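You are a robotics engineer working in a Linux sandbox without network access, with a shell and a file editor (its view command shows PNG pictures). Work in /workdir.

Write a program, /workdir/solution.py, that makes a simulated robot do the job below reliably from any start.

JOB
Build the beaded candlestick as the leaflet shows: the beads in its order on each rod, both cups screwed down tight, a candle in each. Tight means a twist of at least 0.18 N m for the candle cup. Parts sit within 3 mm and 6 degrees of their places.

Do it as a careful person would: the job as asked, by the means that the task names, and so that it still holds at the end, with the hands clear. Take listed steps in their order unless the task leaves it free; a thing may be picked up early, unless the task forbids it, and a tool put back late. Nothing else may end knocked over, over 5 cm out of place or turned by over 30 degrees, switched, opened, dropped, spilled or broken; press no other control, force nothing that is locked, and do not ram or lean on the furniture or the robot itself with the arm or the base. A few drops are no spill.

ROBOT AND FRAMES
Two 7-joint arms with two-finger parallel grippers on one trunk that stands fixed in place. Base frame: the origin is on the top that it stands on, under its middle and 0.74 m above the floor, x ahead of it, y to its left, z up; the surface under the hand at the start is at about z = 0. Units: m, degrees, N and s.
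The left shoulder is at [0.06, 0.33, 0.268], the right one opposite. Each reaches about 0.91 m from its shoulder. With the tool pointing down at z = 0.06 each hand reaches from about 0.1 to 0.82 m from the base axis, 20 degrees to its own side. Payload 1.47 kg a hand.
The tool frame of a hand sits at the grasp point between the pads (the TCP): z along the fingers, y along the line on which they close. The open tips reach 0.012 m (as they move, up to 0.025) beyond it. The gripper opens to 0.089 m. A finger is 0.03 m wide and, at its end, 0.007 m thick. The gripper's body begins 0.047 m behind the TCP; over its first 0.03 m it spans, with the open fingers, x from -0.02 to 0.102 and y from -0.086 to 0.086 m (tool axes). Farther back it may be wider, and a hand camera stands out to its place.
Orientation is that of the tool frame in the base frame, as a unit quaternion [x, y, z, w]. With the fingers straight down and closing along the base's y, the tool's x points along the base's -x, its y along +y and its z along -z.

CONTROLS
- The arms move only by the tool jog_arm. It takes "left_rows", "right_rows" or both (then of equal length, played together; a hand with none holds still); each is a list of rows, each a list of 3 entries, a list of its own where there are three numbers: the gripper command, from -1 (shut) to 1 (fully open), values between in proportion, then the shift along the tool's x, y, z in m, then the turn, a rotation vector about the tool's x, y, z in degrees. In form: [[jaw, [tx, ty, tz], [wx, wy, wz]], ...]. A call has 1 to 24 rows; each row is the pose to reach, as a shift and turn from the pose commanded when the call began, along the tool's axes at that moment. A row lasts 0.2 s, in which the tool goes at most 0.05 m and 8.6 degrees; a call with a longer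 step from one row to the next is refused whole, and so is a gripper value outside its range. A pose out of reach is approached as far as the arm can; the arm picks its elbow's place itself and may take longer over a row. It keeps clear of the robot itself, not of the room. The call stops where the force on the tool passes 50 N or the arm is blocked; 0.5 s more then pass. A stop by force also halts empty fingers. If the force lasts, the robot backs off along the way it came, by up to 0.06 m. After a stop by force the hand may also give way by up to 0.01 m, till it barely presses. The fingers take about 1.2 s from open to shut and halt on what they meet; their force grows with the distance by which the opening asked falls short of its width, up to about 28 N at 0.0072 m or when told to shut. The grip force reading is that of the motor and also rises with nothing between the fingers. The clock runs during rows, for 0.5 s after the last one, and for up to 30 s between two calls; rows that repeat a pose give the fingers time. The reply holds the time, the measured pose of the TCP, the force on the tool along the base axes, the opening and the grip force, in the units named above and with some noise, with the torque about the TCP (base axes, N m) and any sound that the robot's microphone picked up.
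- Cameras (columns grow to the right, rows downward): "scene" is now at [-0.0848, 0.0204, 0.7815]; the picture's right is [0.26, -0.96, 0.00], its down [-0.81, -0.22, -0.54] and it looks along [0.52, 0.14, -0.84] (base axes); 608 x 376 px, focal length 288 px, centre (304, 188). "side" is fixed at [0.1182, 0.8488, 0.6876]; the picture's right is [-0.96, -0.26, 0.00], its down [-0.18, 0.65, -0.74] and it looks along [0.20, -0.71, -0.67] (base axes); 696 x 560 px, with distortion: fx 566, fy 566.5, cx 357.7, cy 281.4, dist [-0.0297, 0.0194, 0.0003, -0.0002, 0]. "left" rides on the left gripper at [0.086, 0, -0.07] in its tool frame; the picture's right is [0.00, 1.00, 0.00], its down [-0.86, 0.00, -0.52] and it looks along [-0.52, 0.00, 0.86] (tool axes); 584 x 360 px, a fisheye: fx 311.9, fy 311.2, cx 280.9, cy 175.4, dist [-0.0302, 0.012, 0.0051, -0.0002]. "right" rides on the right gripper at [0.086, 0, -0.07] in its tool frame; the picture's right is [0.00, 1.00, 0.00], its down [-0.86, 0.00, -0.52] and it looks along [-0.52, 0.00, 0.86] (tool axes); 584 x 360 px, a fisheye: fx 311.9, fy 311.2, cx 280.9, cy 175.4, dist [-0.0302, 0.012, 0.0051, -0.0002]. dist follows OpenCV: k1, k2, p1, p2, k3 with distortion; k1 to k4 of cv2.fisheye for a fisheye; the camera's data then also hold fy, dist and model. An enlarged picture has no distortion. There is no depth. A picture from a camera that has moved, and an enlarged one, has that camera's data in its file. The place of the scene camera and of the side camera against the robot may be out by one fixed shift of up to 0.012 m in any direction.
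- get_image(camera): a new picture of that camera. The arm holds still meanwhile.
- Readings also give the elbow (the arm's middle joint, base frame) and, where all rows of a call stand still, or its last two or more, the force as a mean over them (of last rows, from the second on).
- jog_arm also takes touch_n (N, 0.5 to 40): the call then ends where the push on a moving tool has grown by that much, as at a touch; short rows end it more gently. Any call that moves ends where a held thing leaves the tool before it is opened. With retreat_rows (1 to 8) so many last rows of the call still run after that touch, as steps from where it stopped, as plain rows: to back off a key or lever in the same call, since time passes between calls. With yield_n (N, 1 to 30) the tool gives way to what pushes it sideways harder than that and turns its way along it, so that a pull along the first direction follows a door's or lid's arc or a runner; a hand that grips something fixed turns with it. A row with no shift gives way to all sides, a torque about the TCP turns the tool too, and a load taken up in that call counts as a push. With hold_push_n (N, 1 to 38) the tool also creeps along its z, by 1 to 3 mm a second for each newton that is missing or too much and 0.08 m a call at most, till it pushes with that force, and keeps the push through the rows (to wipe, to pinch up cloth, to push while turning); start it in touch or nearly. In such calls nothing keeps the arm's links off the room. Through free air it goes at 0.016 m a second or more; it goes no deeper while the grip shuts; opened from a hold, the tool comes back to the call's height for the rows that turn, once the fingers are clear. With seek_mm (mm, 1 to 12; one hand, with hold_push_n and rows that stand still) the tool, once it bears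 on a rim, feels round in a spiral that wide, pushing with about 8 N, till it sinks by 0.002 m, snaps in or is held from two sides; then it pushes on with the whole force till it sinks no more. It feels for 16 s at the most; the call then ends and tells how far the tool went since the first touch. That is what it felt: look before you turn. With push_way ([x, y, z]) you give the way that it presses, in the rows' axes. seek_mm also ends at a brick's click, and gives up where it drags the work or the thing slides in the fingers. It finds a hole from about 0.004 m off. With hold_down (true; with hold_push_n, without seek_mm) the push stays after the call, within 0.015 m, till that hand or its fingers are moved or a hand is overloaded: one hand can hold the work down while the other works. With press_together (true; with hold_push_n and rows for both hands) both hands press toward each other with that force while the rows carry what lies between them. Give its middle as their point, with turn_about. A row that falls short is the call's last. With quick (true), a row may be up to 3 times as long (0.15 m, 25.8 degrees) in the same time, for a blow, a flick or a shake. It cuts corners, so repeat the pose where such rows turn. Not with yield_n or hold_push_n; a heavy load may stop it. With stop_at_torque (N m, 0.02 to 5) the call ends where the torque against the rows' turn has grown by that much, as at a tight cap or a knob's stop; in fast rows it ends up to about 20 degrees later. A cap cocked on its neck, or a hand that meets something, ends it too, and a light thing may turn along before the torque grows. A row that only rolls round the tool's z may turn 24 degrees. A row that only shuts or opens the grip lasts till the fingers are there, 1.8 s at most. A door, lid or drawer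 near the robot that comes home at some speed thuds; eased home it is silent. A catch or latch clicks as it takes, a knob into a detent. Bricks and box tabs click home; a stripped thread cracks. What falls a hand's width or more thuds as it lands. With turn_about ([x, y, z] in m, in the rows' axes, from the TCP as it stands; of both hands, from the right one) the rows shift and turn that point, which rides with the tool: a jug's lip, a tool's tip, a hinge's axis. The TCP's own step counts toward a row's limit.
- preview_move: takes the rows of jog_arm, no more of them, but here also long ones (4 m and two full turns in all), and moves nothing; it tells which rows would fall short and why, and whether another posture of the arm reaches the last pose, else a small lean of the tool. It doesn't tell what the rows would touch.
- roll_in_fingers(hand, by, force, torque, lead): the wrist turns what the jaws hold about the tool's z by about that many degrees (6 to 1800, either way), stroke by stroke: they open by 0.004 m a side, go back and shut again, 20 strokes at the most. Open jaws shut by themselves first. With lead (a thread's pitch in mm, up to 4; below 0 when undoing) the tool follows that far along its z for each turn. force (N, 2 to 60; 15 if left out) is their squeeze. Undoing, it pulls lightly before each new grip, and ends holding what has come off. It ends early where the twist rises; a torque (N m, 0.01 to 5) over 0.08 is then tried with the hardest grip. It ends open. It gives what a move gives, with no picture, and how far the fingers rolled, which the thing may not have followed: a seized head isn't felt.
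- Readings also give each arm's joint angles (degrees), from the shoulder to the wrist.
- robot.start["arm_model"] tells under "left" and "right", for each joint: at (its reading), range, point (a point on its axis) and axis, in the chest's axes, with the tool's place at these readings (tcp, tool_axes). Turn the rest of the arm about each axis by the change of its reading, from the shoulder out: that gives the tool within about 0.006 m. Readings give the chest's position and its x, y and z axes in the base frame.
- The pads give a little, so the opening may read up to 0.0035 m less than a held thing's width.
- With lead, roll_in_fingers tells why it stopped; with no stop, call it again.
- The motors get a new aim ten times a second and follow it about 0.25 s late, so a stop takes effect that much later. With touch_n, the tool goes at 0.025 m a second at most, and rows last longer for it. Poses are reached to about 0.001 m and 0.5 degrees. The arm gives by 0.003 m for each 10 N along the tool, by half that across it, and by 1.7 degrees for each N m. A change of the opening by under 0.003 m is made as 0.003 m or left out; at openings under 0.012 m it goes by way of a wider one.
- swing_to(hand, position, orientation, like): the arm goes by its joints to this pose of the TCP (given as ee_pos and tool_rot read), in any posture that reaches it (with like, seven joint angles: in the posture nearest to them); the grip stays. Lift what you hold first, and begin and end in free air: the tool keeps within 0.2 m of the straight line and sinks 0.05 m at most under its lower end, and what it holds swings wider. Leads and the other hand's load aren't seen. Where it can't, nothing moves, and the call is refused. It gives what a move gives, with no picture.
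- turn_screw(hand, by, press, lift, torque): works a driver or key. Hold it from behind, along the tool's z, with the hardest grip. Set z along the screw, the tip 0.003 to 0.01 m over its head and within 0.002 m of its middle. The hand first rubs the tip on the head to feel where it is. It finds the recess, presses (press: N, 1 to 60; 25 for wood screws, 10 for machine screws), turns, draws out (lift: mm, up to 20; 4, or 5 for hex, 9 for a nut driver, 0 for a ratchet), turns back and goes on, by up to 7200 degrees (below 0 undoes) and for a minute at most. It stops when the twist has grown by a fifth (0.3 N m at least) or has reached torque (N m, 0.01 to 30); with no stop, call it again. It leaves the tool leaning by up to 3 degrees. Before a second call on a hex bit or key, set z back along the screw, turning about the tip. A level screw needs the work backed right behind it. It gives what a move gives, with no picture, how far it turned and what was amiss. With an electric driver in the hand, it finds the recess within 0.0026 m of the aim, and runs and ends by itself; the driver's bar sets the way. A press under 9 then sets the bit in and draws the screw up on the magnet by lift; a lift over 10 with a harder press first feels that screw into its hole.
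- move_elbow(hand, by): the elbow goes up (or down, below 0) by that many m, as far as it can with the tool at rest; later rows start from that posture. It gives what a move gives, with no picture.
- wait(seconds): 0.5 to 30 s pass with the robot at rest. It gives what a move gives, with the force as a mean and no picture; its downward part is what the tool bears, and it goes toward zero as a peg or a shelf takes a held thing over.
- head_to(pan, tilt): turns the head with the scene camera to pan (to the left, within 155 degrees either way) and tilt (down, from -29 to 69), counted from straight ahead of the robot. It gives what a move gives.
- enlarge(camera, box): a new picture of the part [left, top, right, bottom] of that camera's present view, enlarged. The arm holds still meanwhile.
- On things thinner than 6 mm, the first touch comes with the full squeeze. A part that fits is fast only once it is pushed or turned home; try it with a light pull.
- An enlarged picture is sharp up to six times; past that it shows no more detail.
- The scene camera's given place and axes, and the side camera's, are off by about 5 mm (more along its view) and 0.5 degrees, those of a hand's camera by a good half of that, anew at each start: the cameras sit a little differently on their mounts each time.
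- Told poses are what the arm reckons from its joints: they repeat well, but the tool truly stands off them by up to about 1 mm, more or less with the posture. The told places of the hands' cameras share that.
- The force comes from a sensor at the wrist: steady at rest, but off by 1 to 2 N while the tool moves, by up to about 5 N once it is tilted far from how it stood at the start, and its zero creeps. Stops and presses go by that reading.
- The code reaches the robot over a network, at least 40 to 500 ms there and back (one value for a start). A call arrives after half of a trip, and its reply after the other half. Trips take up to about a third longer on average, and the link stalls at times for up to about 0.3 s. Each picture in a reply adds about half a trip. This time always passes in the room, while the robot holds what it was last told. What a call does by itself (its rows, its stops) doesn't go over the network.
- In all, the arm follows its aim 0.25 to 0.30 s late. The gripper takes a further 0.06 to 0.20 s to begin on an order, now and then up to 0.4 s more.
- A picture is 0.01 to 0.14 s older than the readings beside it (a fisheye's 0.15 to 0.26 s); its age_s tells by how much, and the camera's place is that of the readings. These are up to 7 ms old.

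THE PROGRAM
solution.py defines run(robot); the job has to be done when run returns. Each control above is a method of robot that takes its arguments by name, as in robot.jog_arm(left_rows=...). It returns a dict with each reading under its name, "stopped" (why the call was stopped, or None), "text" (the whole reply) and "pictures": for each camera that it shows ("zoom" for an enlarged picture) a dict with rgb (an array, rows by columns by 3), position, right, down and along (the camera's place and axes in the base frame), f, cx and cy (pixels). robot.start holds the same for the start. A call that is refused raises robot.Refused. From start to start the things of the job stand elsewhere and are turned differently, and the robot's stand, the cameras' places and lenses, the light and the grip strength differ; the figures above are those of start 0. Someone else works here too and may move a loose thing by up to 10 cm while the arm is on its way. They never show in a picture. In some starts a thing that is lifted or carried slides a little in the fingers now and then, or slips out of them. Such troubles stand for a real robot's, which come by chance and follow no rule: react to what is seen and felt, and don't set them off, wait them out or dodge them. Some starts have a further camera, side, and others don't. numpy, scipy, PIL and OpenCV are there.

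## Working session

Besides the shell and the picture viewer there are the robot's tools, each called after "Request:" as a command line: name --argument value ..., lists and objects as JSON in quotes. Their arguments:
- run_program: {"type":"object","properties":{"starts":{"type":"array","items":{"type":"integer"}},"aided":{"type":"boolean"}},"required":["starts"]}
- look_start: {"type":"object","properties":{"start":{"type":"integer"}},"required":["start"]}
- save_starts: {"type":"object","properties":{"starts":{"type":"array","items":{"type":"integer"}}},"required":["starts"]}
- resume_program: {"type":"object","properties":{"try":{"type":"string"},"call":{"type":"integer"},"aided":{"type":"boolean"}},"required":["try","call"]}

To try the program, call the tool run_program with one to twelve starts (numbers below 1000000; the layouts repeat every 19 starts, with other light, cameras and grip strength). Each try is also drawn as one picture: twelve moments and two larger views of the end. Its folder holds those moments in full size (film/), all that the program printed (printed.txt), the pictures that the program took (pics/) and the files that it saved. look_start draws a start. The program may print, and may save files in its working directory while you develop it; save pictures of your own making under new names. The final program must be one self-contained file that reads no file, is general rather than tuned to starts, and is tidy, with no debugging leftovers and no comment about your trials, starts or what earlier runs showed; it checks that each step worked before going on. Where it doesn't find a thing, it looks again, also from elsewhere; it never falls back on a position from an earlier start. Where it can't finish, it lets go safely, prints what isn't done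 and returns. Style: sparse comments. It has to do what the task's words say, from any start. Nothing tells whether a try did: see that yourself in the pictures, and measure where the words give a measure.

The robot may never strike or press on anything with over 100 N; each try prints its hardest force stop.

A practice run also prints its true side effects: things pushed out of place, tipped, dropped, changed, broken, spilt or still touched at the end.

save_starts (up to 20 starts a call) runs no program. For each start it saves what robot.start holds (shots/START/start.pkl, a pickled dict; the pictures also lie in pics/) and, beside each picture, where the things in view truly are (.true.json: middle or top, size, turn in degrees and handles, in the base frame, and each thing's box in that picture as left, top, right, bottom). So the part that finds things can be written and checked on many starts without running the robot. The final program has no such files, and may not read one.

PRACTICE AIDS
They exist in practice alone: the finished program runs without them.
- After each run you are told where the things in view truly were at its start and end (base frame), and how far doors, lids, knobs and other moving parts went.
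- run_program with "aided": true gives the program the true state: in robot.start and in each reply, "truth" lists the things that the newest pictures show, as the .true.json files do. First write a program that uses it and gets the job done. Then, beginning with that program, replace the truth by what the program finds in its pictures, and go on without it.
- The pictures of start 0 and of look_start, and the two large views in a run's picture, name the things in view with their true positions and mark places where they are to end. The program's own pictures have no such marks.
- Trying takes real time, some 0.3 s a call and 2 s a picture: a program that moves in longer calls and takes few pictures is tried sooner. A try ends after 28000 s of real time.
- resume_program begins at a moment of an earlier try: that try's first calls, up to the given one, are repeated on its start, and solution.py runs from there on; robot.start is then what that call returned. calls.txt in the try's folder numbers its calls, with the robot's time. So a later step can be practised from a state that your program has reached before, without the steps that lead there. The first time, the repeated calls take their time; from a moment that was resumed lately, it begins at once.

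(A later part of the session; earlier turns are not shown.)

```bash
cd /workdir; cat src/30_view.py src/40_shapes.py
```

```text
# ---------------------------------------------------------------- pictures

MOUNT_AT = np.array([0.0864, 0.0, -0.0703])
MOUNT_AXES = unit([[0, 1, 0], [-0.856, 0, -0.517], [-0.517, 0, 0.856]])
FISHEYE_SIZE = (584, 360)


def sample(image, uv, nearest=False):
    flat = np.clip(uv, -9, 9999).astype(np.float32).reshape(-1, 2)
    count = len(flat)
    grid = np.concatenate([flat, np.zeros((-count % 512 or 512, 2), np.float32)]).reshape(-1, 512, 2)
    values = cv2.remap(image, grid, None, cv2.INTER_NEAREST if nearest else cv2.INTER_LINEAR)
    return values.reshape(grid.shape[0] * 512, -1)[:count].reshape(uv.shape[:-1] + image.shape[2:])


def tones(rgb):
    """Log brightness, redness and yellowness."""
    r, g, b = np.moveaxis(np.log(np.asarray(rgb, np.float32) + 10), -1, 0)
    return np.stack([(r + g + b) / 3, r - g, g - b], -1)


class View:
    """An enlarged picture with its camera; offset is the camera's true shift and turn in its own axes."""

    def __init__(self, picture, offset=np.zeros(6)):
        self.picture = picture
        self.rgb = np.ascontiguousarray(picture["rgb"])
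        self.f, self.middle = picture["f"], np.array([picture["cx"], picture["cy"]])
        self.told_at = np.array(picture["position"], float)
        self.told_axes = Rotation.from_matrix([picture["right"], picture["down"], picture["along"]]).as_matrix()
        self.tool_axes = Rotation.from_matrix(self.told_axes.T @ MOUNT_AXES).as_matrix()
        self.tool_at = self.told_at - self.tool_axes @ MOUNT_AT
        self.open = np.ones(self.rgb.shape[:2], np.uint8)
        self.grey = np.array([np.median(tones(self.rgb[::8, ::8])[..., 0]), 0.03, 0.04])
        self.cache = {}
        self.correct(offset)

    def correct(self, offset):
        self.at = self.told_at + offset[:3] @ self.told_axes
        self.axes = Rotation.from_rotvec(offset[3:]).as_matrix().T @ self.told_axes

    def in_hand(self, hide=True):
        """The same picture with its camera placed in the tool's frame."""
        view = copy.copy(self)
        view.at, view.axes = (self.at - self.tool_at) @ self.tool_axes, self.axes @ self.tool_axes
        view.open = self.open if hide else np.ones_like(self.open)
        return view

    def without(self, local):
        """The same picture with the hull of some points of the tool's frame hidden."""
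        view = copy.copy(self)
        view.open = self.open.copy()
        view.hide(self.tool_at + local @ self.tool_axes.T)
        return view

    def project(self, points):
        c = (points - self.at) @ self.axes.T
        return self.middle + self.f * c[..., :2] / np.maximum(c[..., 2:], 1e-4)

    def ray(self, uv):
        xy = (np.asarray(uv, float) - self.middle) / self.f
        return unit(np.concatenate([xy, np.ones(xy.shape[:-1] + (1,))], -1) @ self.axes)

    def on_level(self, uv, z):
        ray = self.ray(uv)
        return self.at + ray * (z - self.at[2]) / ray[..., 2:]

    def scale(self, point):
        """Pixels for each metre at a point."""
        return self.f / max((point - self.at) @ self.axes[2], 0.02)

    def shows(self, points):
        return sample(self.open, self.project(points), True) > 0

    def hide(self, points):
        ahead = (points - self.at) @ self.axes[2] > 0.015
        if ahead.sum() > 2:
            hull = cv2.convexHull(np.clip(self.project(points[ahead]), -2e4, 2e4).astype(np.int32))
            cv2.fillConvexPoly(self.open, hull, 0)

    def hide_balls(self, balls):
        shell = unit(np.array([(x, y, z) for x in (-1, 0, 1) for y in (-1, 0, 1) for z in (-1, 0, 1) if x or y or z]))
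        for ball in balls:
            if np.linalg.norm(ball[:3] - self.at) > ball[3] + 0.03:
                self.hide(ball[:3] + 1.05 * ball[3] * shell)

    def hide_room(self, room):
        side, rise = (0, room.LEAFLET_HALF + 0.004, 0), room.LEAFLET_RISE
        corners = np.array([np.multiply(s, side) + c for s in (1, -1) for c in ((-0.004, 0, 0), rise, rise * (1.1, 0, 0))])
        solids = [room.leaflet + corners @ about(2, room.leaflet_yaw).T,
                  np.array([(x, room.side_wall + 0.01, z) for x in (-0.1, 0.8) for z in (0, 0.5)]),
                  np.array([(room.back_wall - 0.01, y, z) for y in (-0.6, 0.9) for z in (0, 0.5)])]
        for solid in solids:
            self.hide(np.linspace(solid[:, None], solid, 24).reshape(-1, 3))

    def hide_hand(self, width, margin=0.0007):
        for middle, half in list(zip(*hand_boxes(width)))[:11]:
            self.hide(self.tool_at + (middle + CORNERS * (half + margin)) @ self.tool_axes.T)

    def tones(self, blur):
        if ("tones", blur) not in self.cache:
            self.cache["tones", blur] = cv2.GaussianBlur(tones(self.rgb), (0, 0), blur)
        return self.cache["tones", blur]

    def contrast(self, blur):
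        """The colour gradient's structure tensor, scaled to the height of a step."""
        if ("contrast", blur) not in self.cache:
            image = cv2.GaussianBlur(tones(self.rgb), (0, 0), blur) * np.float32([1, 1.3, 1]) * 2.5 * math.hypot(blur, 1)
            gx, gy = (cv2.Sobel(image, -1, *order, scale=1 / 8) for order in ((1, 0), (0, 1)))
            self.cache["contrast", blur] = np.dstack([(gx * gx).sum(2), (gx * gy).sum(2), (gy * gy).sum(2)])
        return self.cache["contrast", blur]

    def normals(self, points, ways):
        uv = self.project(points)
        along = unit(self.project(points + 1e-4 * ways) - uv)
        return uv, along[..., ::-1] * (-1, 1)

    def edge(self, uv, normal, blur):
        """How strong an edge lies across the normals at these pixels."""
        xx, xy, yy = np.moveaxis(sample(self.contrast(blur), uv), -1, 0)
        nx, ny = np.float32(normal[..., 0]), np.float32(normal[..., 1])
        across = np.maximum(xx * nx * nx + 2 * xy * nx * ny + yy * ny * ny, 0)
        return np.maximum(np.sqrt(across) - np.sqrt(np.maximum(xx + yy - across, 0)), 0)

    def blur_for(self, point, size):
        return min((1.0, 1.5, 2.2, 3.3, 5.0, 7.5, 11.0), key=lambda b: abs(math.log(b / (size * self.scale(point)))))


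def edge_support(views, outline_for, size):
    """For n guesses, the mean edge strength (0 to 1) along their outlines, and how many views' worth of them show."""
    total, seen = 0.0, 0.0
    for view in views:
        points, ways = outline_for(view)
        uv, normal = view.normals(points, ways)
        strength = view.edge(uv, normal, view.blur_for(points.reshape(-1, 3)[0], size))
        shown = sample(view.open, uv, True)
        total = total + (shown * strength ** 2 / (strength ** 2 + 0.12 ** 2)).mean(-1)
        seen = seen + shown.mean(-1)
    return total / (seen + 0.15), seen


def nearest_edges(view, points, ways, reach):
    """Pixels, normals, signed steps to the best edge within reach (m), and the trust in each."""
    uv, normal = view.normals(points, ways)
    middle = points.mean(0)
    blur = view.blur_for(middle, reach / 4)
    pixels = max(reach * view.scale(middle), 2.0)
    steps = np.linspace(-pixels, pixels, 2 * int(min(1.5 * pixels / blur, 12)) + 5)
    line = uv[:, None] + steps[:, None] * normal[:, None]
    strength = view.edge(line, normal[:, None], blur)
    peak = (strength[:, 1:-1] >= strength[:, :-2]) & (strength[:, 1:-1] >= strength[:, 2:])
    trust = strength[:, 1:-1] ** 2 / (strength[:, 1:-1] ** 2 + 0.1 ** 2) * peak
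    best = (trust * strength[:, 1:-1] ** 0.15 * np.exp(-(steps[1:-1] / pixels) ** 2)).argmax(1)
    rows = np.arange(len(uv))
    a, b, c = (strength[rows, best + k] for k in range(3))
    step = steps[best + 1] + np.clip((c - a) / np.maximum(4 * b - 2 * a - 2 * c, 1e-6), -1, 1) * (steps[1] - steps[0])
    shown = sample(view.open, line, True)[rows, best + 1] * sample(view.open, uv, True)
    return uv, normal, step, trust[rows, best] * shown


class Fit:
    """The pose near at, R in which outline_for(view, at, R) lies on the views' edges.

    spread is the expected error of the shift (m) and turn (radians) along frame's axes, slack how far each view may
    be off across and along its sight, and reaches how far each round looks for edges. The search begins at start.
    share is how much of the outline found an edge.
    """

    def __init__(self, views, outline_for, at, R, spread, reaches, slack=(1e-5, 1e-5), frame=np.eye(3), start=None):
        self.at, self.R = at if start is None else start, R
        views = [view for view in views if view.shows(outline_for(view, self.at, R)[0]).any()] or views[:1]
        spread = np.r_[spread, np.tile((slack[0], slack[0], slack[1]), len(views))]
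        sights = [frame_on(unit(at - view.at)) for view in views]
        x = np.r_[(self.at - at) @ frame, np.zeros(len(spread) - 3)]
        for reach in reaches:
            rows, misses, trusts, seen = [], [], [], 0
            for k, view in enumerate(views):
                points, ways = outline_for(view, self.at, self.R)
                lever, own = points - self.at, slice(6 + 3 * k, 9 + 3 * k)
                points = points + sights[k] @ x[own]
                uv, normal, step, trust = nearest_edges(view, points, ways, reach)
                depth = np.maximum((points - view.at) @ view.axes[2], 0.02)[:, None]
                across = normal @ view.axes[:2]
                across = across - view.axes[2] * (across * (points - view.at)).sum(1)[:, None] / depth
                row = np.zeros((len(uv), len(x)))
                row[:, :6], row[:, own] = np.hstack([across @ frame, np.cross(lever, across) @ frame]), across @ sights[k]
                noise = np.maximum(reach / 2.5, 0.7 * depth / view.f)
                rows.append(row / noise)
                misses.append(step * (depth / noise)[:, 0] / view.f)
                trusts.append(trust)
                seen += sample(view.open, uv, True).sum()
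            A, miss, trust = np.vstack(rows), np.concatenate(misses), np.concatenate(trusts)
            weight = trust / (1 + miss ** 2)
            for _ in range(4):
                H = A.T @ (A * weight[:, None]) + np.diag(spread ** -2.0)
                change = np.linalg.solve(H, A.T @ (weight * miss) - x / spread ** 2)
                weight = trust / (1 + (miss - A @ change) ** 2) ** 2
            x = x + change
            self.at, self.R = at + frame @ x[:3], Rotation.from_rotvec(frame @ x[3:6]).as_matrix() @ R
        self.share = (trust * (np.abs(miss - A @ change) < 1.3)).sum() / (seen + 10)
        self.error = np.sqrt(np.diag(np.linalg.inv(H))[:6])
        self.shifts = [(view, sight @ x[6 + 3 * k:9 + 3 * k]) for k, (view, sight) in enumerate(zip(views, sights))]


def segments(ends, spacing):
    """Points along line segments, and the segments' directions."""
    counts = [int(np.linalg.norm(b - a) / spacing) + 2 for a, b in ends]
    return (np.vstack([np.linspace(a, b, n) for (a, b), n in zip(ends, counts)]),
            np.repeat(unit(ends[:, 1] - ends[:, 0]), counts, 0))


def finger_outline(width):
    """Edges of both fingers that stand out against the table, in the tool's frame."""
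    edges = 0.001 * np.array([
        [(-11, 0, -1.05), (10, 0, -1.05)], [(-14.7, 0, -5), (-14.7, 0, -34)], [(13.8, 3, 0.15), (13.8, 6, 0.15)],
        [(15.77, 6.92, -3), (15.77, 6.92, -9)], [(7.8, 13.86, -13), (7.8, 13.86, -26)],
    ]) + (0, width / 2, tip_reach(width))
    return segments(np.vstack([edges, edges * (1, -1, 1)]), 0.0012)


def mount_error(views):
    """How a hand's camera truly sits on its mount, from pictures of the fingers; and the share of edges found."""
    views = [view.in_hand(hide=False) for view in views]
    shifts = np.mgrid[-0.007:0.0071:0.0007, -0.007:0.0071:0.0007, -0.012:0.0121:0.002].reshape(3, -1).T @ MOUNT_AXES

    def placed(view, at, R):
        points, ways = finger_outline(view.width)
        return at + (points - MOUNT_AT) @ R.T, ways @ R.T

    support, _ = edge_support(views, lambda view: placed(view, MOUNT_AT + shifts[:, None], np.eye(3)), 0.0005)
    fit = Fit(views, placed, MOUNT_AT + shifts[support.argmax()], np.eye(3), [0.003] * 3 + [0.004] * 3,
              (0.0015, 0.001, 0.0006, 0.0004, 0.0003))
    turn = Rotation.from_matrix(fit.R.T).as_rotvec()
    return np.r_[MOUNT_AXES @ fit.R.T @ (MOUNT_AT - fit.at), MOUNT_AXES @ turn], fit.share


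# ---------------------------------------------------------------- shapes

def circles(rings, count):
    """Points round the z axis for each (radius, height), and their directions."""
    angle = (np.arange(count) + 0.5) * 2 * np.pi / count
    r, z = np.reshape(rings, (-1, 2)).T[:, :, None]
    c, s = np.cos(angle) + 0 * r, np.sin(angle) + 0 * r
    return np.stack([r * c, r * s, z + 0 * c], -1).reshape(-1, 3), np.stack([-s, c, 0 * c], -1).reshape(-1, 3)


class Shape:
    """A turned thing. Each list holds (radius, height) in mm from its middle: the outer wall as convex pieces
    from the bottom up, the inner wall from the top down, and the edges that show as rings."""

    POINTS = 64

    def __init__(self, pieces, inner, rims):
        self.pieces = [0.001 * np.array(piece, float) for piece in pieces]
        self.rims = 0.001 * np.array(rims, float)
        self.outer = np.vstack(self.pieces)
        self.radius, (self.bottom, self.top) = self.outer[:, 0].max(), self.outer[[0, -1], 1]
        self.size = np.linalg.norm(self.outer, axis=1).max()
        self.solid = np.zeros((1200, 300), np.uint8)
        profile = np.vstack([self.outer, 0.001 * np.array(inner, float)])
        cv2.fillPoly(self.solid, [np.round(self.cell(*profile.T)).astype(np.int32)], 1)
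        self.solid = cv2.erode(self.solid, np.ones((3, 3), np.uint8))
        self.tables, self.hull = {}, circles(self.outer, 16)[0]
        wall = np.vstack([(0, self.bottom), self.outer, (0, self.top)])
        run = np.r_[0, np.cumsum(np.linalg.norm(np.diff(wall, axis=0), axis=1))]
        rings = np.stack([np.interp(np.arange(0.002, run[-1], 0.004), run, v) for v in wall.T], 1)
        self.skin = np.vstack([circles(ring, int(ring[0] * 2 * np.pi / 0.005) + 1)[0] for ring in rings])

    @staticmethod
    def cell(r, z):
        return np.stack([r * 1e4, z * 1e4 + 600], -1)

    def seen_from(self, eye):
        """Evenly spread points and directions of the edges that show from a place, and their whole length."""
        sight = frame_on(unit(eye))

        def flat(points):
            c = (points - eye) @ sight
            return c[:, :2] * np.linalg.norm(eye) / -c[:, 2:]

        points, ways = [], []
        for piece in self.pieces:
            cloud = circles(piece, 72)[0]
            loop = cloud[cv2.convexHull(np.float32(flat(cloud)), returnPoints=False).ravel()]
            loop = np.vstack([loop, loop[:1]])
            run = np.r_[0, np.cumsum(np.linalg.norm(np.diff(flat(loop), axis=0), axis=1))]
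            line = np.stack([np.interp(np.arange(0, run[-1], 0.0007), run, v) for v in loop.T], 1)
            points.append(line)
            ways.append(unit(np.roll(line, -1, 0) - np.roll(line, 1, 0)))
        for rim in self.rims:
            ring, way = circles(rim, int(rim[0] * 2 * np.pi / 0.0007) + 4)
            apart = np.linalg.norm(flat(ring)[:, None] - flat(np.vstack(points)), axis=2).min(1) > 0.0007
            points.append(ring[apart])
            ways.append(way[apart])
        points, ways = np.vstack(points), np.vstack(ways)
        ray = points[:, None] + unit(eye - points)[:, None] * np.geomspace(0.0006, 2 * self.size, 30)[:, None]
        shown = ~sample(self.solid, self.cell(np.hypot(ray[..., 0], ray[..., 1]), ray[..., 2]), True).any(1)
        points, ways = points[shown], ways[shown]
        run = np.cumsum(np.linalg.norm(flat(points + 0.0007 * ways) - flat(points), axis=1))
        pick = np.searchsorted(run, (np.arange(self.POINTS) + 0.5) * run[-1] / self.POINTS)
        return points[pick], ways[pick], run[-1]

    def edges(self, view, at, axis):
        """Points, directions and whole length of the edges in a view, for one or many poses."""
        sight = view.at - at
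        distance = min((0.12, 0.2, 0.4), key=lambda d: abs(d - np.linalg.norm(sight.reshape(-1, 3)[0])))
        if distance not in self.tables:
            table = [self.seen_from(distance * np.array([math.sin(e), 0, math.cos(e)]))
                     for e in np.radians(np.arange(1.5, 180, 3))]
            self.tables[distance] = [np.array(column) for column in zip(*table)]
        row = np.degrees(np.arccos(np.clip((unit(sight) * axis).sum(-1), -1, 1))) // 3
        y = unit(np.cross(axis, sight + 1e-7))
        R = np.stack(np.broadcast_arrays(np.cross(y, axis), y, axis), -2)
        points, ways, length = (column[np.minimum(row, 59).astype(int)] for column in self.tables[distance])
        return at[..., None, :] + points @ R, ways @ R, length

    def outline(self, view, at, R):
        return self.edges(view, at, R[:, 2])[:2]

    def depth_below(self, axis):
        """How far the lowest point lies under the middle."""
        up = axis[..., 2:]
        return (self.outer[:, 0] * np.sqrt(np.maximum(1 - up ** 2, 0)) - self.outer[:, 1] * up).max(-1)


class Kind(Shape):
    """A sort of part: how many there are, and the ranges of its brightness, redness, yellowness and goldness."""

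    def __init__(self, name, count, colour, *profile):
        super().__init__(*profile)
        self.name, self.count, self.colour = name, count, np.array(colour, np.float32)
        self.height, self.is_bead = -2 * self.bottom, name.endswith("bead")


def bead(radius, height, bulge, shoulder):
    t, end = np.sin(np.linspace(-np.pi / 2, np.pi / 2, 15)), height / 2
    hole = [(4.3, end), (3.45, end - 0.8), (3.45, 0.8 - end), (4.3, -end)]
    return [np.stack([radius - bulge * t ** 2 - shoulder * t ** 8, t * end], 1)], hole, hole[1:3]


ANY = (-9, 9)
BRASS = [ANY, (-0.15, 0.6), ANY, (0.45, 9)]
SPACER = Kind("spacer bead", 4, [(-9, -0.5), (-0.25, 0.35), (-9, 0.35), ANY], *bead(9.4, 12, 1.1, 0.7))
ROUND = Kind("round bead", 3, [ANY, (-9, -0.3), ANY, ANY], *bead(13.75, 24, 4.9, 1.3))
DISC = Kind("disc bead", 3, [(-0.4, 9), (-0.2, 0.2), (-9, 0.2), ANY], *bead(12.9, 12, 2.2, 0.6))
BARREL = Kind("barrel bead", 2, [ANY, (0.38, 9), (0.5, 9), ANY], *bead(11.9, 28, 2.5, 0.5))
SMALL = Kind("small bead", 2, [ANY, (0.5, 9), ANY, (-9, -0.4)], *bead(11.35, 19, 3.3, 0.7))
DISH = Kind("dish", 2, BRASS, [[(9, -5), (24, -1), (27.5, 5)]], [(25.9, 5), (23, 0), (3.55, 0), (3.55, -5)],
            [(27.5, 5), (25.9, 5), (23, 0), (3.55, 0), (3.55, -5), (9, -5)])
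CUP = Kind("cup", 2, BRASS, [[(9, -17.6), (9, -8.3)], [(9, -8.3), (13.35, -3.6), (13.35, 17.6)]],
           [(12.1, 17.6), (11, 16.2), (11, -2.6), (3, -2.6), (3, -17.6)],
           [(13.35, 17.6), (11, 16.2), (13.35, -3.6), (9, -17.6), (3, -17.6)])
CANDLE = Kind("candle", 2, [ANY, (-0.15, 0.38), ANY, (0.27, 0.5)],
              [[(10.5, -37.5), (10.5, 30), (2, 37.5)], [(0.6, 37.5), (0.6, 43.5)]], [(0, 43.5), (0, -37.5)],
              [(10.5, -37.5)])
KINDS = (ROUND, SMALL, BARREL, SPACER, DISC, DISH, CUP, CANDLE)
ROD_ENDS = [Shape([[(2.87, -bare), (2.87, -1.4), (1.95, 0)]], [(0, 0), (0, -bare)], [(1.95, 0)]) for bare in (22, 11, 6)]
```

```bash
cd /workdir; cat src/45_find.py src/50_rig.py
```

```text
# ---------------------------------------------------------------- finding things

BOARD_HALF, BOARD_TOP = (0.095, 0.13), 0.009
PLATE_HALF, PLATE_TOP = (0.09, 0.0375), 0.014
CELL = 0.0025
TABLE = np.moveaxis(np.mgrid[0.02:0.62:CELL, -0.5:0.74:CELL, 0:1][..., 0], 0, -1)


def grid(span, step):
    """Level shifts up to a span."""
    count = int(span / step)
    return step * np.mgrid[-count:count + 1, -count:count + 1, 0:1].reshape(3, -1).T


def wall_place(views, across, along, axis):
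    """Where the grey top gives way to a warmer wall, or None."""
    points = np.zeros((len(across), len(along), 3))
    points[..., axis], points[..., 1 - axis] = across[:, None], along
    values = np.hstack([np.where(v.shows(points), sample(v.tones(1.0), v.project(points))[..., 1:].sum(-1), np.nan)
                        for v in views])
    known = np.isfinite(values).sum(1) > 8
    if known.sum() < 24:
        return None
    rise = np.convolve(np.nanmedian(values[known], 1), np.repeat([1, -1], 10) / 10, "valid")
    return across[known][rise.argmax() + 10] if rise.max() > 0.03 else None


def side_wall(views):
    return wall_place(views, np.arange(-0.38, -0.68, -0.002), np.arange(0.2, 0.55, 0.004), 1)


def back_wall(views, side):
    return wall_place(views, np.arange(0.5, 0.86, 0.002), np.r_[side + 0.05:side + 0.36:0.004, 0.56:0.72:0.004], 0)


def find_leaflet(views, near, span, step):
    """The middle and yaw of the leaflet's front edge, by the paper being brighter than what lies round it."""
    side, rise = np.array([0, Room.LEAFLET_HALF, 0]), 0.6 * Room.LEAFLET_RISE
    points, ways = segments(np.array([(side + rise, side), (side, -side), (-side, rise - side)]), 0.012)
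    inward = 0.8 * step * np.cross(unit(np.cross(rise, side)), ways)
    shifts = np.mgrid[-span[0]:span[0]:step, -span[1]:span[1]:step, 0:1].reshape(3, -1).T
    views = [view for view in views if view.shows(near + points).any()]
    found = []
    for yaw in np.radians(np.arange(-8, 8.1, 1.0)):
        pairs = near + shifts[:, None, None] + np.array([points + inward, points - inward]) @ about(2, yaw).T
        total, seen = 0.0, 8
        for view in views:
            shown, bright = view.shows(pairs).all(1), sample(view.tones(1.5), view.project(pairs))[..., 0]
            total, seen = total + (shown * np.tanh(5 * (bright[:, 0] - bright[:, 1]))).sum(1), seen + shown.sum(1)
        score = total / seen - 1.2 * np.linalg.norm(shifts, axis=1) - 0.3 * abs(yaw)
        found.append((score.max(), near + shifts[score.argmax()], yaw))
    return max(found, key=lambda guess: guess[0])[1:]


def level_map(views, z, value):
    """The mean over the views of value(view, points) on the table's grid at heights z, and how many views show each cell."""
    points = TABLE + np.multiply.outer(z + 0 * TABLE[..., 0], UP)
    total, seen = np.zeros(TABLE.shape[:2], complex), np.zeros(TABLE.shape[:2])
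    for view in views:
        shown = view.shows(points)
        if shown.any():
            total[shown] += value(view, points[shown])
            seen += shown
    return total / np.maximum(seen, 1), seen


def slab_guesses(views, half, top, taken, count):
    """The best places for a flat box's outline, by edges that don't belong to the slabs already taken."""
    def lines(view, points):
        blur = view.blur_for(view.at * (1, 1, 0), 0.001)
        strengths = [view.edge(*view.normals(points, about(2, a)[:, 0]), blur) for a in np.arange(4) * np.pi / 4]
        field = np.dot(np.transpose(strengths), (1, 1j, -1, -1j))
        return field / (np.abs(field) + 0.06)

    field, _ = level_map(views, top, lines)
    for slab in taken:
        field[slab.outside(TABLE) < 0.006] = 0
    reach = int(np.hypot(*half) / CELL) + 2
    yaws, scores = np.radians(np.arange(-90, 90, 2.0)), []
    for yaw in yaws:
        points, ways = Slab((0, 0), yaw, half, top).rim(CELL / 2)
        kernel = np.zeros((2 * reach + 1,) * 2, np.float32)
        np.add.at(kernel, tuple(np.round(points[:, :2] / CELL).astype(int).T + reach), np.round((ways @ about(2, yaw))[:, 0] ** 2) * 2 - 1)
        scores.append(cv2.filter2D(np.float32((field * np.exp(-2j * yaw)).real), -1, kernel / len(points), borderType=cv2.BORDER_CONSTANT))
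    scores, slabs = np.array(scores), []
    for _ in range(count):
        k, i, j = np.unravel_index(scores.argmax(), scores.shape)
        slabs.append(fit_slab(views, Slab(TABLE[i, j, :2], yaws[k], half, top), (0.003, 0.002, 0.0012)))
        slabs[-1].score = scores[k, i, j]
        scores[:, slabs[-1].outside(TABLE) < 0.6 * min(half)] = 0
    return slabs


def fit_slab(views, slab, reaches):
    points, ways = Slab((0, 0), 0, slab.half, slab.top).rim(0.004)

    def outline(view, at, R):
        rim = at + points @ R.T
        facing = (np.cross(ways, UP) @ R.T * (view.at - rim)).sum(1) > 0
        return rim - np.outer(facing, slab.top * UP), ways @ R.T

    fit = Fit(views, outline, np.r_[slab.middle, 0], about(2, slab.yaw), (0.004, 0.004, 1e-4, 1e-4, 1e-4, 0.04),
              reaches, (0.0005, 0.001))
    return Slab(fit.at[:2], math.atan2(fit.R[1, 0], fit.R[0, 0]), slab.half, slab.top)


def ground(slabs, points):
    """The height of what lies under the points."""
    return np.max([0 * points[..., 0]] + [slab.top * (slab.outside(points) < 0) for slab in slabs], 0)


def directions(tilts, step):
    """Unit vectors at the given tilts from the vertical, about a step apart (degrees)."""
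    found = []
    for tilt in np.radians(tilts):
        yaws = np.linspace(0, 2 * np.pi, max(round(360 * math.sin(tilt) / step), 1), endpoint=False)
        found.append(about(2, yaws) @ (math.sin(tilt), 0, math.cos(tilt)))
    return np.vstack(found)


def likely_axes(kind):
    if kind.is_bead:
        axes = directions((0, 45, 90), 40)
        return axes[(axes[:, 2] > 0.1) | (axes[:, 1] > -0.01)]
    return {DISH: directions((0, 24, 180), 18), CUP: directions((0, 90, 180), 24), CANDLE: directions((0, 90), 10)}[kind]


def all_axes(kind):
    if kind.is_bead:
        axes = directions(np.arange(0, 91, 18), 20)
        return axes[(axes[:, 2] > 0.1) | (axes[:, 1] > -0.01)]
    if kind is DISH:
        return directions((0, 10, 20, 30, 160, 180), 11)
    return directions((0, 20, 65, 78, 90, 102, 115, 180), 14) if kind is CUP else directions((0, 8, 80, 90, 100), 8)


def resting_height(kind, slabs, at, axis):
    skin = kind.skin @ frame_on(axis).T
    skin = skin[skin[:, 2] < skin[:, 2].min() + 0.014]
    lowest = skin[skin[:, 2].argmin()] * (1, 1, 0) - kind.depth_below(axis) * UP
    skin = np.vstack([lowest, skin[::len(skin) // 60 + 1]])
    return (ground(slabs, at[..., None, :] + skin) - skin[:, 2]).max(-1)


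def colour_match(kind, view, points):
    tone = sample(view.tones(2.2), view.project(points)) - view.grey
    tone = np.concatenate([tone, tone[..., 2:] - tone[..., 1:2]], -1)
    inside = np.minimum(tone - kind.colour[:, 0], kind.colour[:, 1] - tone) / (0.3, 0.1, 0.1, 0.08)
    return np.clip(inside.min(-1) + 0.5, 0, 1)


def colour_share(kind, views, at, axis):
    """How much of a part's body has its kind's colour."""
    heights = np.linspace(kind.bottom, -kind.bottom, 7)[1:-1]
    radii = 0.72 * np.interp(heights, *kind.outer.T[::-1])
    points = at + circles(np.column_stack([radii, heights]), 10)[0] @ frame_on(axis).T
    return (sum((colour_match(kind, view, points) * view.shows(points)).sum() for view in views)
            / (sum(view.shows(points).sum() for view in views) + 5))


def pose_scores(shape, views, at, axes, size):
    """For n poses, the length of outline that lies on edges less that which doesn't, and the share that does."""
    total, found, seen = np.zeros((3, len(at)))
    for view in views:
        rows = np.flatnonzero(np.abs(view.project(at) - view.middle).max(1) < 0.56 * view.rgb.shape[1])
        for part in np.array_split(rows, len(rows) // 3000 + 1) if len(rows) else ():
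            points, ways, length = shape.edges(view, at[part], axes[part])
            uv, normal = view.normals(points, ways)
            strength, shown = view.edge(uv, normal, view.blur_for(at[part[0]], size)), sample(view.open, uv, True)
            support = (shown * strength / (strength + 0.15)).mean(-1)
            total[part] += length * (support - 0.25 * shown.mean(-1))
            found[part] += support
            seen[part] += shown.mean(-1)
    return total / (seen + 0.5), found / (seen + 0.15)


class Part:
    def __init__(self, kind, at, axis, edges=0.0, colour=0.0):
        self.kind, self.at, self.axis, self.edges, self.colour = kind, at, axis, edges, colour
        self.balls = as_balls(at + kind.skin @ frame_on(axis).T, 0.0005)
        self.failed = []

    @property
    def score(self):
        return self.edges * min(self.colour / 0.5, 1) ** 0.7

    def reluctance(self, R):
        """What a grasp costs for being like those that failed."""
        return sum(0.4 + 1.5 * (np.trace(R.T @ before) > 2.7) for before in self.failed)


def locate(kind, views, slabs, at, axes, span, near=False):
    """The part that rests near a place, with its axis near one of the given ones."""
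    views = [view for view in views if view.shows(at + kind.hull).any()] or views[:1]
    step, slack, height_error = (0.0013, (0.0003, 0.001), 0.0012) if near else (0.0018, (0.0007, 0.004), 0.001)
    shifts = grid(span, step)
    places = np.array([(at + shifts) * (1, 1, 0) + np.outer(resting_height(kind, slabs, at + shifts, axis), UP) for axis in axes])
    coarse, _ = pose_scores(kind, views, places.reshape(-1, 3), np.repeat(axes, len(shifts), 0), step / 2)
    coarse, fits = coarse.reshape(len(axes), -1), []
    for _ in range(min(5 if near else 3, len(axes))):
        k, i = np.unravel_index(coarse.argmax(), coarse.shape)
        fit = Fit(views, kind.outline, places[k, i], frame_on(axes[k]), [0.003, 0.003, height_error] + [0.2] * 3,
                  (0.002, 0.0014, 0.001, 0.0007, 0.0005)[:4 + near], slack)
        length = np.mean([kind.edges(view, fit.at, fit.R[:, 2])[2] for view, _ in fit.shifts])
        fits.append((length * (fit.share - 0.25), fit))
        alike = axes @ axes[k]
        coarse[(np.abs(alike) if kind.is_bead else alike) > (0.97 if kind is DISH else 0.9)] = -1
    fit = max(fits, key=lambda pair: pair[0])[1]
    axis = fit.R[:, 2]
    if abs(axis[2]) > math.cos(math.radians(9 if kind.is_bead else 3)):
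        axis = UP * (1 if kind.is_bead else np.sign(axis[2]))
    return Part(kind, fit.at, axis, fit.share, colour_share(kind, views, fit.at, axis))


def settled(part, slabs, at):
    """The part at a place, but at its resting height where that is near."""
    rest = resting_height(part.kind, slabs, at, part.axis)
    return Part(part.kind, np.r_[at[:2], rest if abs(rest - at[2]) < 0.003 else at[2]], part.axis, part.edges, part.colour)


def nearby_axes(kind, axis):
    if kind.is_bead or kind is CUP:
        return all_axes(kind)
    axes = directions((0, 12, 24) if kind is DISH else (0, 7, 14), 10) @ frame_on(axis).T
    return axes if kind is DISH else np.vstack([axes, -axes])


def candidates(kind, views, slabs, free):
    """Possible parts of a kind on the free cells of the table's grid, the most likely first."""
    cells, places, axes, cues = [], [], [], {}
    for axis in likely_axes(kind):
        level = 0.01 if kind.is_bead else round(float(kind.depth_below(axis)), 2)
        if level not in cues:
            cue, _ = level_map(views, ground(slabs, TABLE) + level, lambda view, points: colour_match(kind, view, points))
            cues[level] = cv2.GaussianBlur(cue.real, (0, 0), 0.3 * kind.radius / CELL)
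        cue = cues[level] * free
        spots = (cue > 0.22) & (cue > 0.6 * cv2.dilate(cue, np.ones((9, 9))))
        at = TABLE[spots] + np.multiply.outer(ground(slabs, TABLE[spots]) + kind.depth_below(axis), UP)
        cells.append(cue[spots])
        places.append(at)
        axes.append(axis + 0 * at)
    cues, places, axes = (np.concatenate(values) for values in (cells, places, axes))
    length, share = pose_scores(kind, views, places, axes, 0.0012)
    score = (length + 0.02) * share * np.minimum(cues, 0.6)
    while len(score) and score.max() > 0:
        best = score.argmax()
        yield locate(kind, views, slabs, places[best], nearby_axes(kind, axes[best]), 0.004 if kind.is_bead else 0.0075)
        score[np.linalg.norm((places - places[best])[:, :2], axis=1) < 1.1 * kind.radius] = 0


def overlap(a, b):
    """Whether two parts would take up the same room."""
    cores = [part.at + np.linspace(-1, 1, 7)[:, None] * part.axis * max(part.kind.height / 2 - 0.008, 0) for part in (a, b)]
    apart = np.linalg.norm((cores[0][:, None] - cores[1])[..., :2], axis=2).min()
    return apart < 0.65 * (a.kind.radius + b.kind.radius)


def find_parts(views, slabs, free, wanted):
    """Up to the wanted number of each kind, the surest first."""
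    def busy(view, points):
        xx, _, yy = sample(view.contrast(view.blur_for(view.at * (1, 1, 0), 0.0012)), view.project(points)).T
        return (xx + yy) / (xx + yy + 0.15 ** 2)

    edges, _ = level_map(views, ground(slabs, TABLE) + 0.01, busy)
    guesses = []
    for kind, count in wanted.items():
        near_edges = cv2.GaussianBlur(edges.real, (0, 0), 0.7 * kind.radius / CELL) > 0.08
        sure = []
        for tried, part in enumerate(candidates(kind, views, slabs, free & near_edges) if count else ()):
            guesses.append(part)
            if part.score > 0.55 and not any(overlap(part, known) for known in sure):
                sure.append(part)
            if tried >= count + (1 if len(sure) >= count else 11):
                break
        for part in sure if len(sure) <= count else ():
            free = free & (np.linalg.norm((TABLE - part.at)[..., :2], axis=-1) > kind.radius)
    parts = []
    for part in sorted(guesses, key=lambda part: -part.score):
        if (part.score > 0.2 and sum(p.kind is part.kind for p in parts) < wanted[part.kind]
                and not any(overlap(part, p) for p in parts)):
            parts.append(settled(part, slabs, part.at))
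    return parts


def table_tone(views):
    """The bare table's brightness and colour cast in one camera's pictures."""
    points = TABLE[20:180:4, ::4]
    tone = np.vstack([sample(view.tones(1.5), view.project(points))[view.shows(points)] for view in views])
    tone = tone[tone[:, 0] <= max(5.45, np.median(tone[:, 0]))]
    return np.median(tone[tone[:, 2] <= np.median(tone[:, 2])], 0)


def locate_closely(part, views, slabs):
    """The part as near views show it; where they don't at first, the search is widened."""
    kind = part.kind
    seen = locate(kind, views, slabs, part.at, all_axes(kind), 0.006, near=True)
    if seen.score > 0.5 and np.linalg.norm(seen.at - part.at) < 0.005:
        return seen
    rough = locate(kind, views, slabs, part.at, likely_axes(kind), 0.02)
    again = [locate(kind, views, slabs, guess.at, all_axes(kind), 0.004, near=True) for guess in (seen, rough)]
    return max([seen] + again, key=lambda guess: guess.score)


def locate_held(hold, views):
    """Where a held part truly sits in the fingers, and the share of its outline found."""
    kind, views = hold.kind, [view.in_hand() for view in views]
    sight = unit(hold.at - MOUNT_AT)
    frame = np.stack([np.cross((0, 1, 0), sight), (0, 1, 0), sight], 1)
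    across, along, turn = np.mgrid[-0.012:0.0121:0.0006, -0.008:0.0081:0.004, -48:49:6].reshape(3, -1)
    places = hold.at * (1, 0, 1) + np.outer(across, frame[:, 0]) + np.outer(along, sight)
    axes = about(1, np.radians(turn)) @ hold.axis
    support = pose_scores(kind, views, places, axes, 0.0005)[1]
    best = (support - 3 * np.abs(across) - 4 * np.abs(along) - 0.001 * np.abs(turn)).argmax()
    slid = abs(across[best]) > 0.0025 or abs(along[best]) > 0 or abs(turn[best]) > 6
    fit = Fit(views, kind.outline, places[best], frame_on(axes[best]), (0.002, 0.0007, 0.003 if slid else 0.0006, 0.06, 0.08, 0.06),
              (0.0012, 0.0008, 0.0005, 0.0004, 0.0003), frame=frame)
    return fit.at, fit.R[:, 2], fit.share


def locate_upright(shape, views, at, span):
    """The fit of an upright shape near a place."""
    shifts = grid(span, 0.0006)
    support = pose_scores(shape, views, at + shifts, UP + 0 * shifts, 0.0004)[1] - 4 * np.linalg.norm(shifts, axis=1)
    return Fit(views, shape.outline, at + shifts[support.argmax()], np.eye(3), (0.002, 0.002, 0.0008, 0.01, 0.01, 0.01),
               (0.0009, 0.0006, 0.0004, 0.0003), (0.0001, 0.0005))


# ---------------------------------------------------------------- moving and looking

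HANDS = ("left", "right")


class Trouble(Exception):
    """A step didn't work; the caller looks again and tries another way."""


def other(hand):
    return HANDS[hand == "left"]


class Rig:
    """The robot, with the poses and openings that it was last told."""

    def __init__(self, robot):
        self.robot, self.state = robot, robot.start
        self.aim = {hand: self.pose(hand) for hand in HANDS}
        self.opening = {hand: self.width(hand) for hand in HANDS}
        self.offset = {camera: np.zeros(6) for camera in HANDS + ("scene",)}
        self.grey, self.rng = {}, np.random.default_rng(0)

    def call(self, name, **arguments):
        try:
            reply = getattr(self.robot, name)(**arguments)
        except self.robot.Refused as refusal:
            raise Trouble(f"{name} was refused: {refusal}") from None
        if "left_ee_pos" in reply:
            self.state = reply
        return reply

    def pose(self, hand):
        return np.array(self.state[hand + "_ee_pos"]), Rotation.from_quat(self.state[hand + "_tool_rot"]).as_matrix()

    def joints(self, hand):
        return np.radians(self.state[hand + "_joint angles"])

    def width(self, hand):
        return self.state[hand + "_gripper_width"]

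    def force(self, hand):
        return np.array(self.state[hand + "_contact_force"])

    def balls(self, hand):
        return whole_arm_balls(hand, self.joints(hand), self.width(hand))

    def jaw(self, hand):
        return float(np.clip(2 * self.opening[hand] / FULL_OPEN - 1, -1, 1))

    def grip(self, hand, opening):
        self.opening[hand] = min(opening, FULL_OPEN)
        self.call("jog_arm", **{hand + "_rows": [[self.jaw(hand), [0, 0, 0], [0, 0, 0]]] * 2})
        return self.width(hand)

    def line(self, hand, p, R=None, speed=0.15, **options):
        """A straight move of the tool; returns why it was stopped, or None."""
        R = self.aim[hand][1] if R is None else R
        while True:
            p0, R0 = self.aim[hand]
            shift, turn = R0.T @ (p - p0), Rotation.from_matrix(R0.T @ R).as_rotvec(degrees=True)
            count = int(max(np.linalg.norm(shift) / (0.2 * speed), np.linalg.norm(turn) / 7.5)) + 1
            shares = [min(i / count, 1) for i in range(1, min(count + 1, 24) + 1)]
            rows = [[self.jaw(hand), (shift * s).tolist(), (turn * s).tolist()] for s in shares]
            reply = self.call("jog_arm", **{hand + "_rows": rows}, **options)
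            share = shares[-1]
            self.aim[hand] = p0 + share * (p - p0), R0 @ Rotation.from_rotvec(turn * share, degrees=True).as_matrix()
            missed = np.linalg.norm(self.pose(hand)[0] - self.aim[hand][0]) > 0.005
            if reply["stopped"] or missed:
                self.aim[hand] = self.pose(hand)
                return reply["stopped"] or "the arm fell short"
            if share == 1:
                return None

    def swing(self, space, goal, boxes):
        hand = space.hand
        route = joint_route(space, self.joints(hand), goal, boxes, self.rng)
        if route is None:
            raise Trouble("no clear way for the arm")
        legs = list(zip(route, route[1:]))
        while legs:
            a, b = legs.pop(0)
            origins, axes = link_frames(hand, np.linspace(a, b, 9))
            tcp = origins[6]
            if (np.linalg.norm(tcp - np.linspace(tcp[0], tcp[-1], 9), axis=1).max() > 0.08
                    or tcp[:, 2].min() < tcp[[0, -1], 2].min() - 0.02):
                legs[:0] = [(a, (a + b) / 2), ((a + b) / 2, b)]
                continue
            reply = self.call("swing_to", hand=hand, position=tcp[-1].tolist(), like=np.degrees(b).tolist(),
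                              orientation=Rotation.from_matrix(axes[6][-1]).as_quat().tolist())
            self.aim[hand] = tcp[-1], axes[6][-1]
            elbows = link_frames(hand, np.array([b, self.joints(hand)]))[0][2]
            if reply["stopped"] or np.linalg.norm(elbows[0] - elbows[1]) > 0.04 or abs(self.joints(hand)[5] - b[5]) > 0.3:
                self.aim[hand] = self.pose(hand)
                raise Trouble(f"the swing went astray: {reply['stopped']}")

    def enlarge(self, camera, box):
        reply = self.call("enlarge", camera=camera, box=[int(round(edge)) for edge in box])
        view = View(reply["pictures"]["zoom"], self.offset[camera])
        view.camera, view.grey = camera, self.grey.get(camera, view.grey)
        view.hide_balls(TRUNK_BALLS - (0, 0, 0, 0.003))
        for hand in HANDS:
            view.hide_balls(self.balls(hand)[:(BALL_LINK <= 4).sum() if hand == camera else None])
        if camera in HANDS:
            view.width = self.width(camera)
            view.hide_hand(view.width)
        return view

    def look(self, hand, points):
        """An enlarged picture that takes in the points."""
        p, R = self.pose(hand)
        pixels = fisheye_pixel((points - p) @ R)
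        half = max(np.ptp(pixels, axis=0).max() / 2 + 12, 48)
        middle = np.clip((pixels.min(0) + pixels.max(0)) / 2, 12, np.subtract(FISHEYE_SIZE, 12))
        return self.enlarge(hand, np.r_[np.maximum(middle - half, 0), np.minimum(middle + half, FISHEYE_SIZE)])


def fisheye_pixel(local):
    """Where points of the tool's frame show in the hand's camera."""
    c = (local - MOUNT_AT) @ MOUNT_AXES.T
    angle = np.arctan2(np.hypot(c[..., :1], c[..., 1:2]), c[..., 2:])
    return (281, 175) + 312 * angle * (1 - 0.025 * angle ** 2) * unit(c[..., :2])
```

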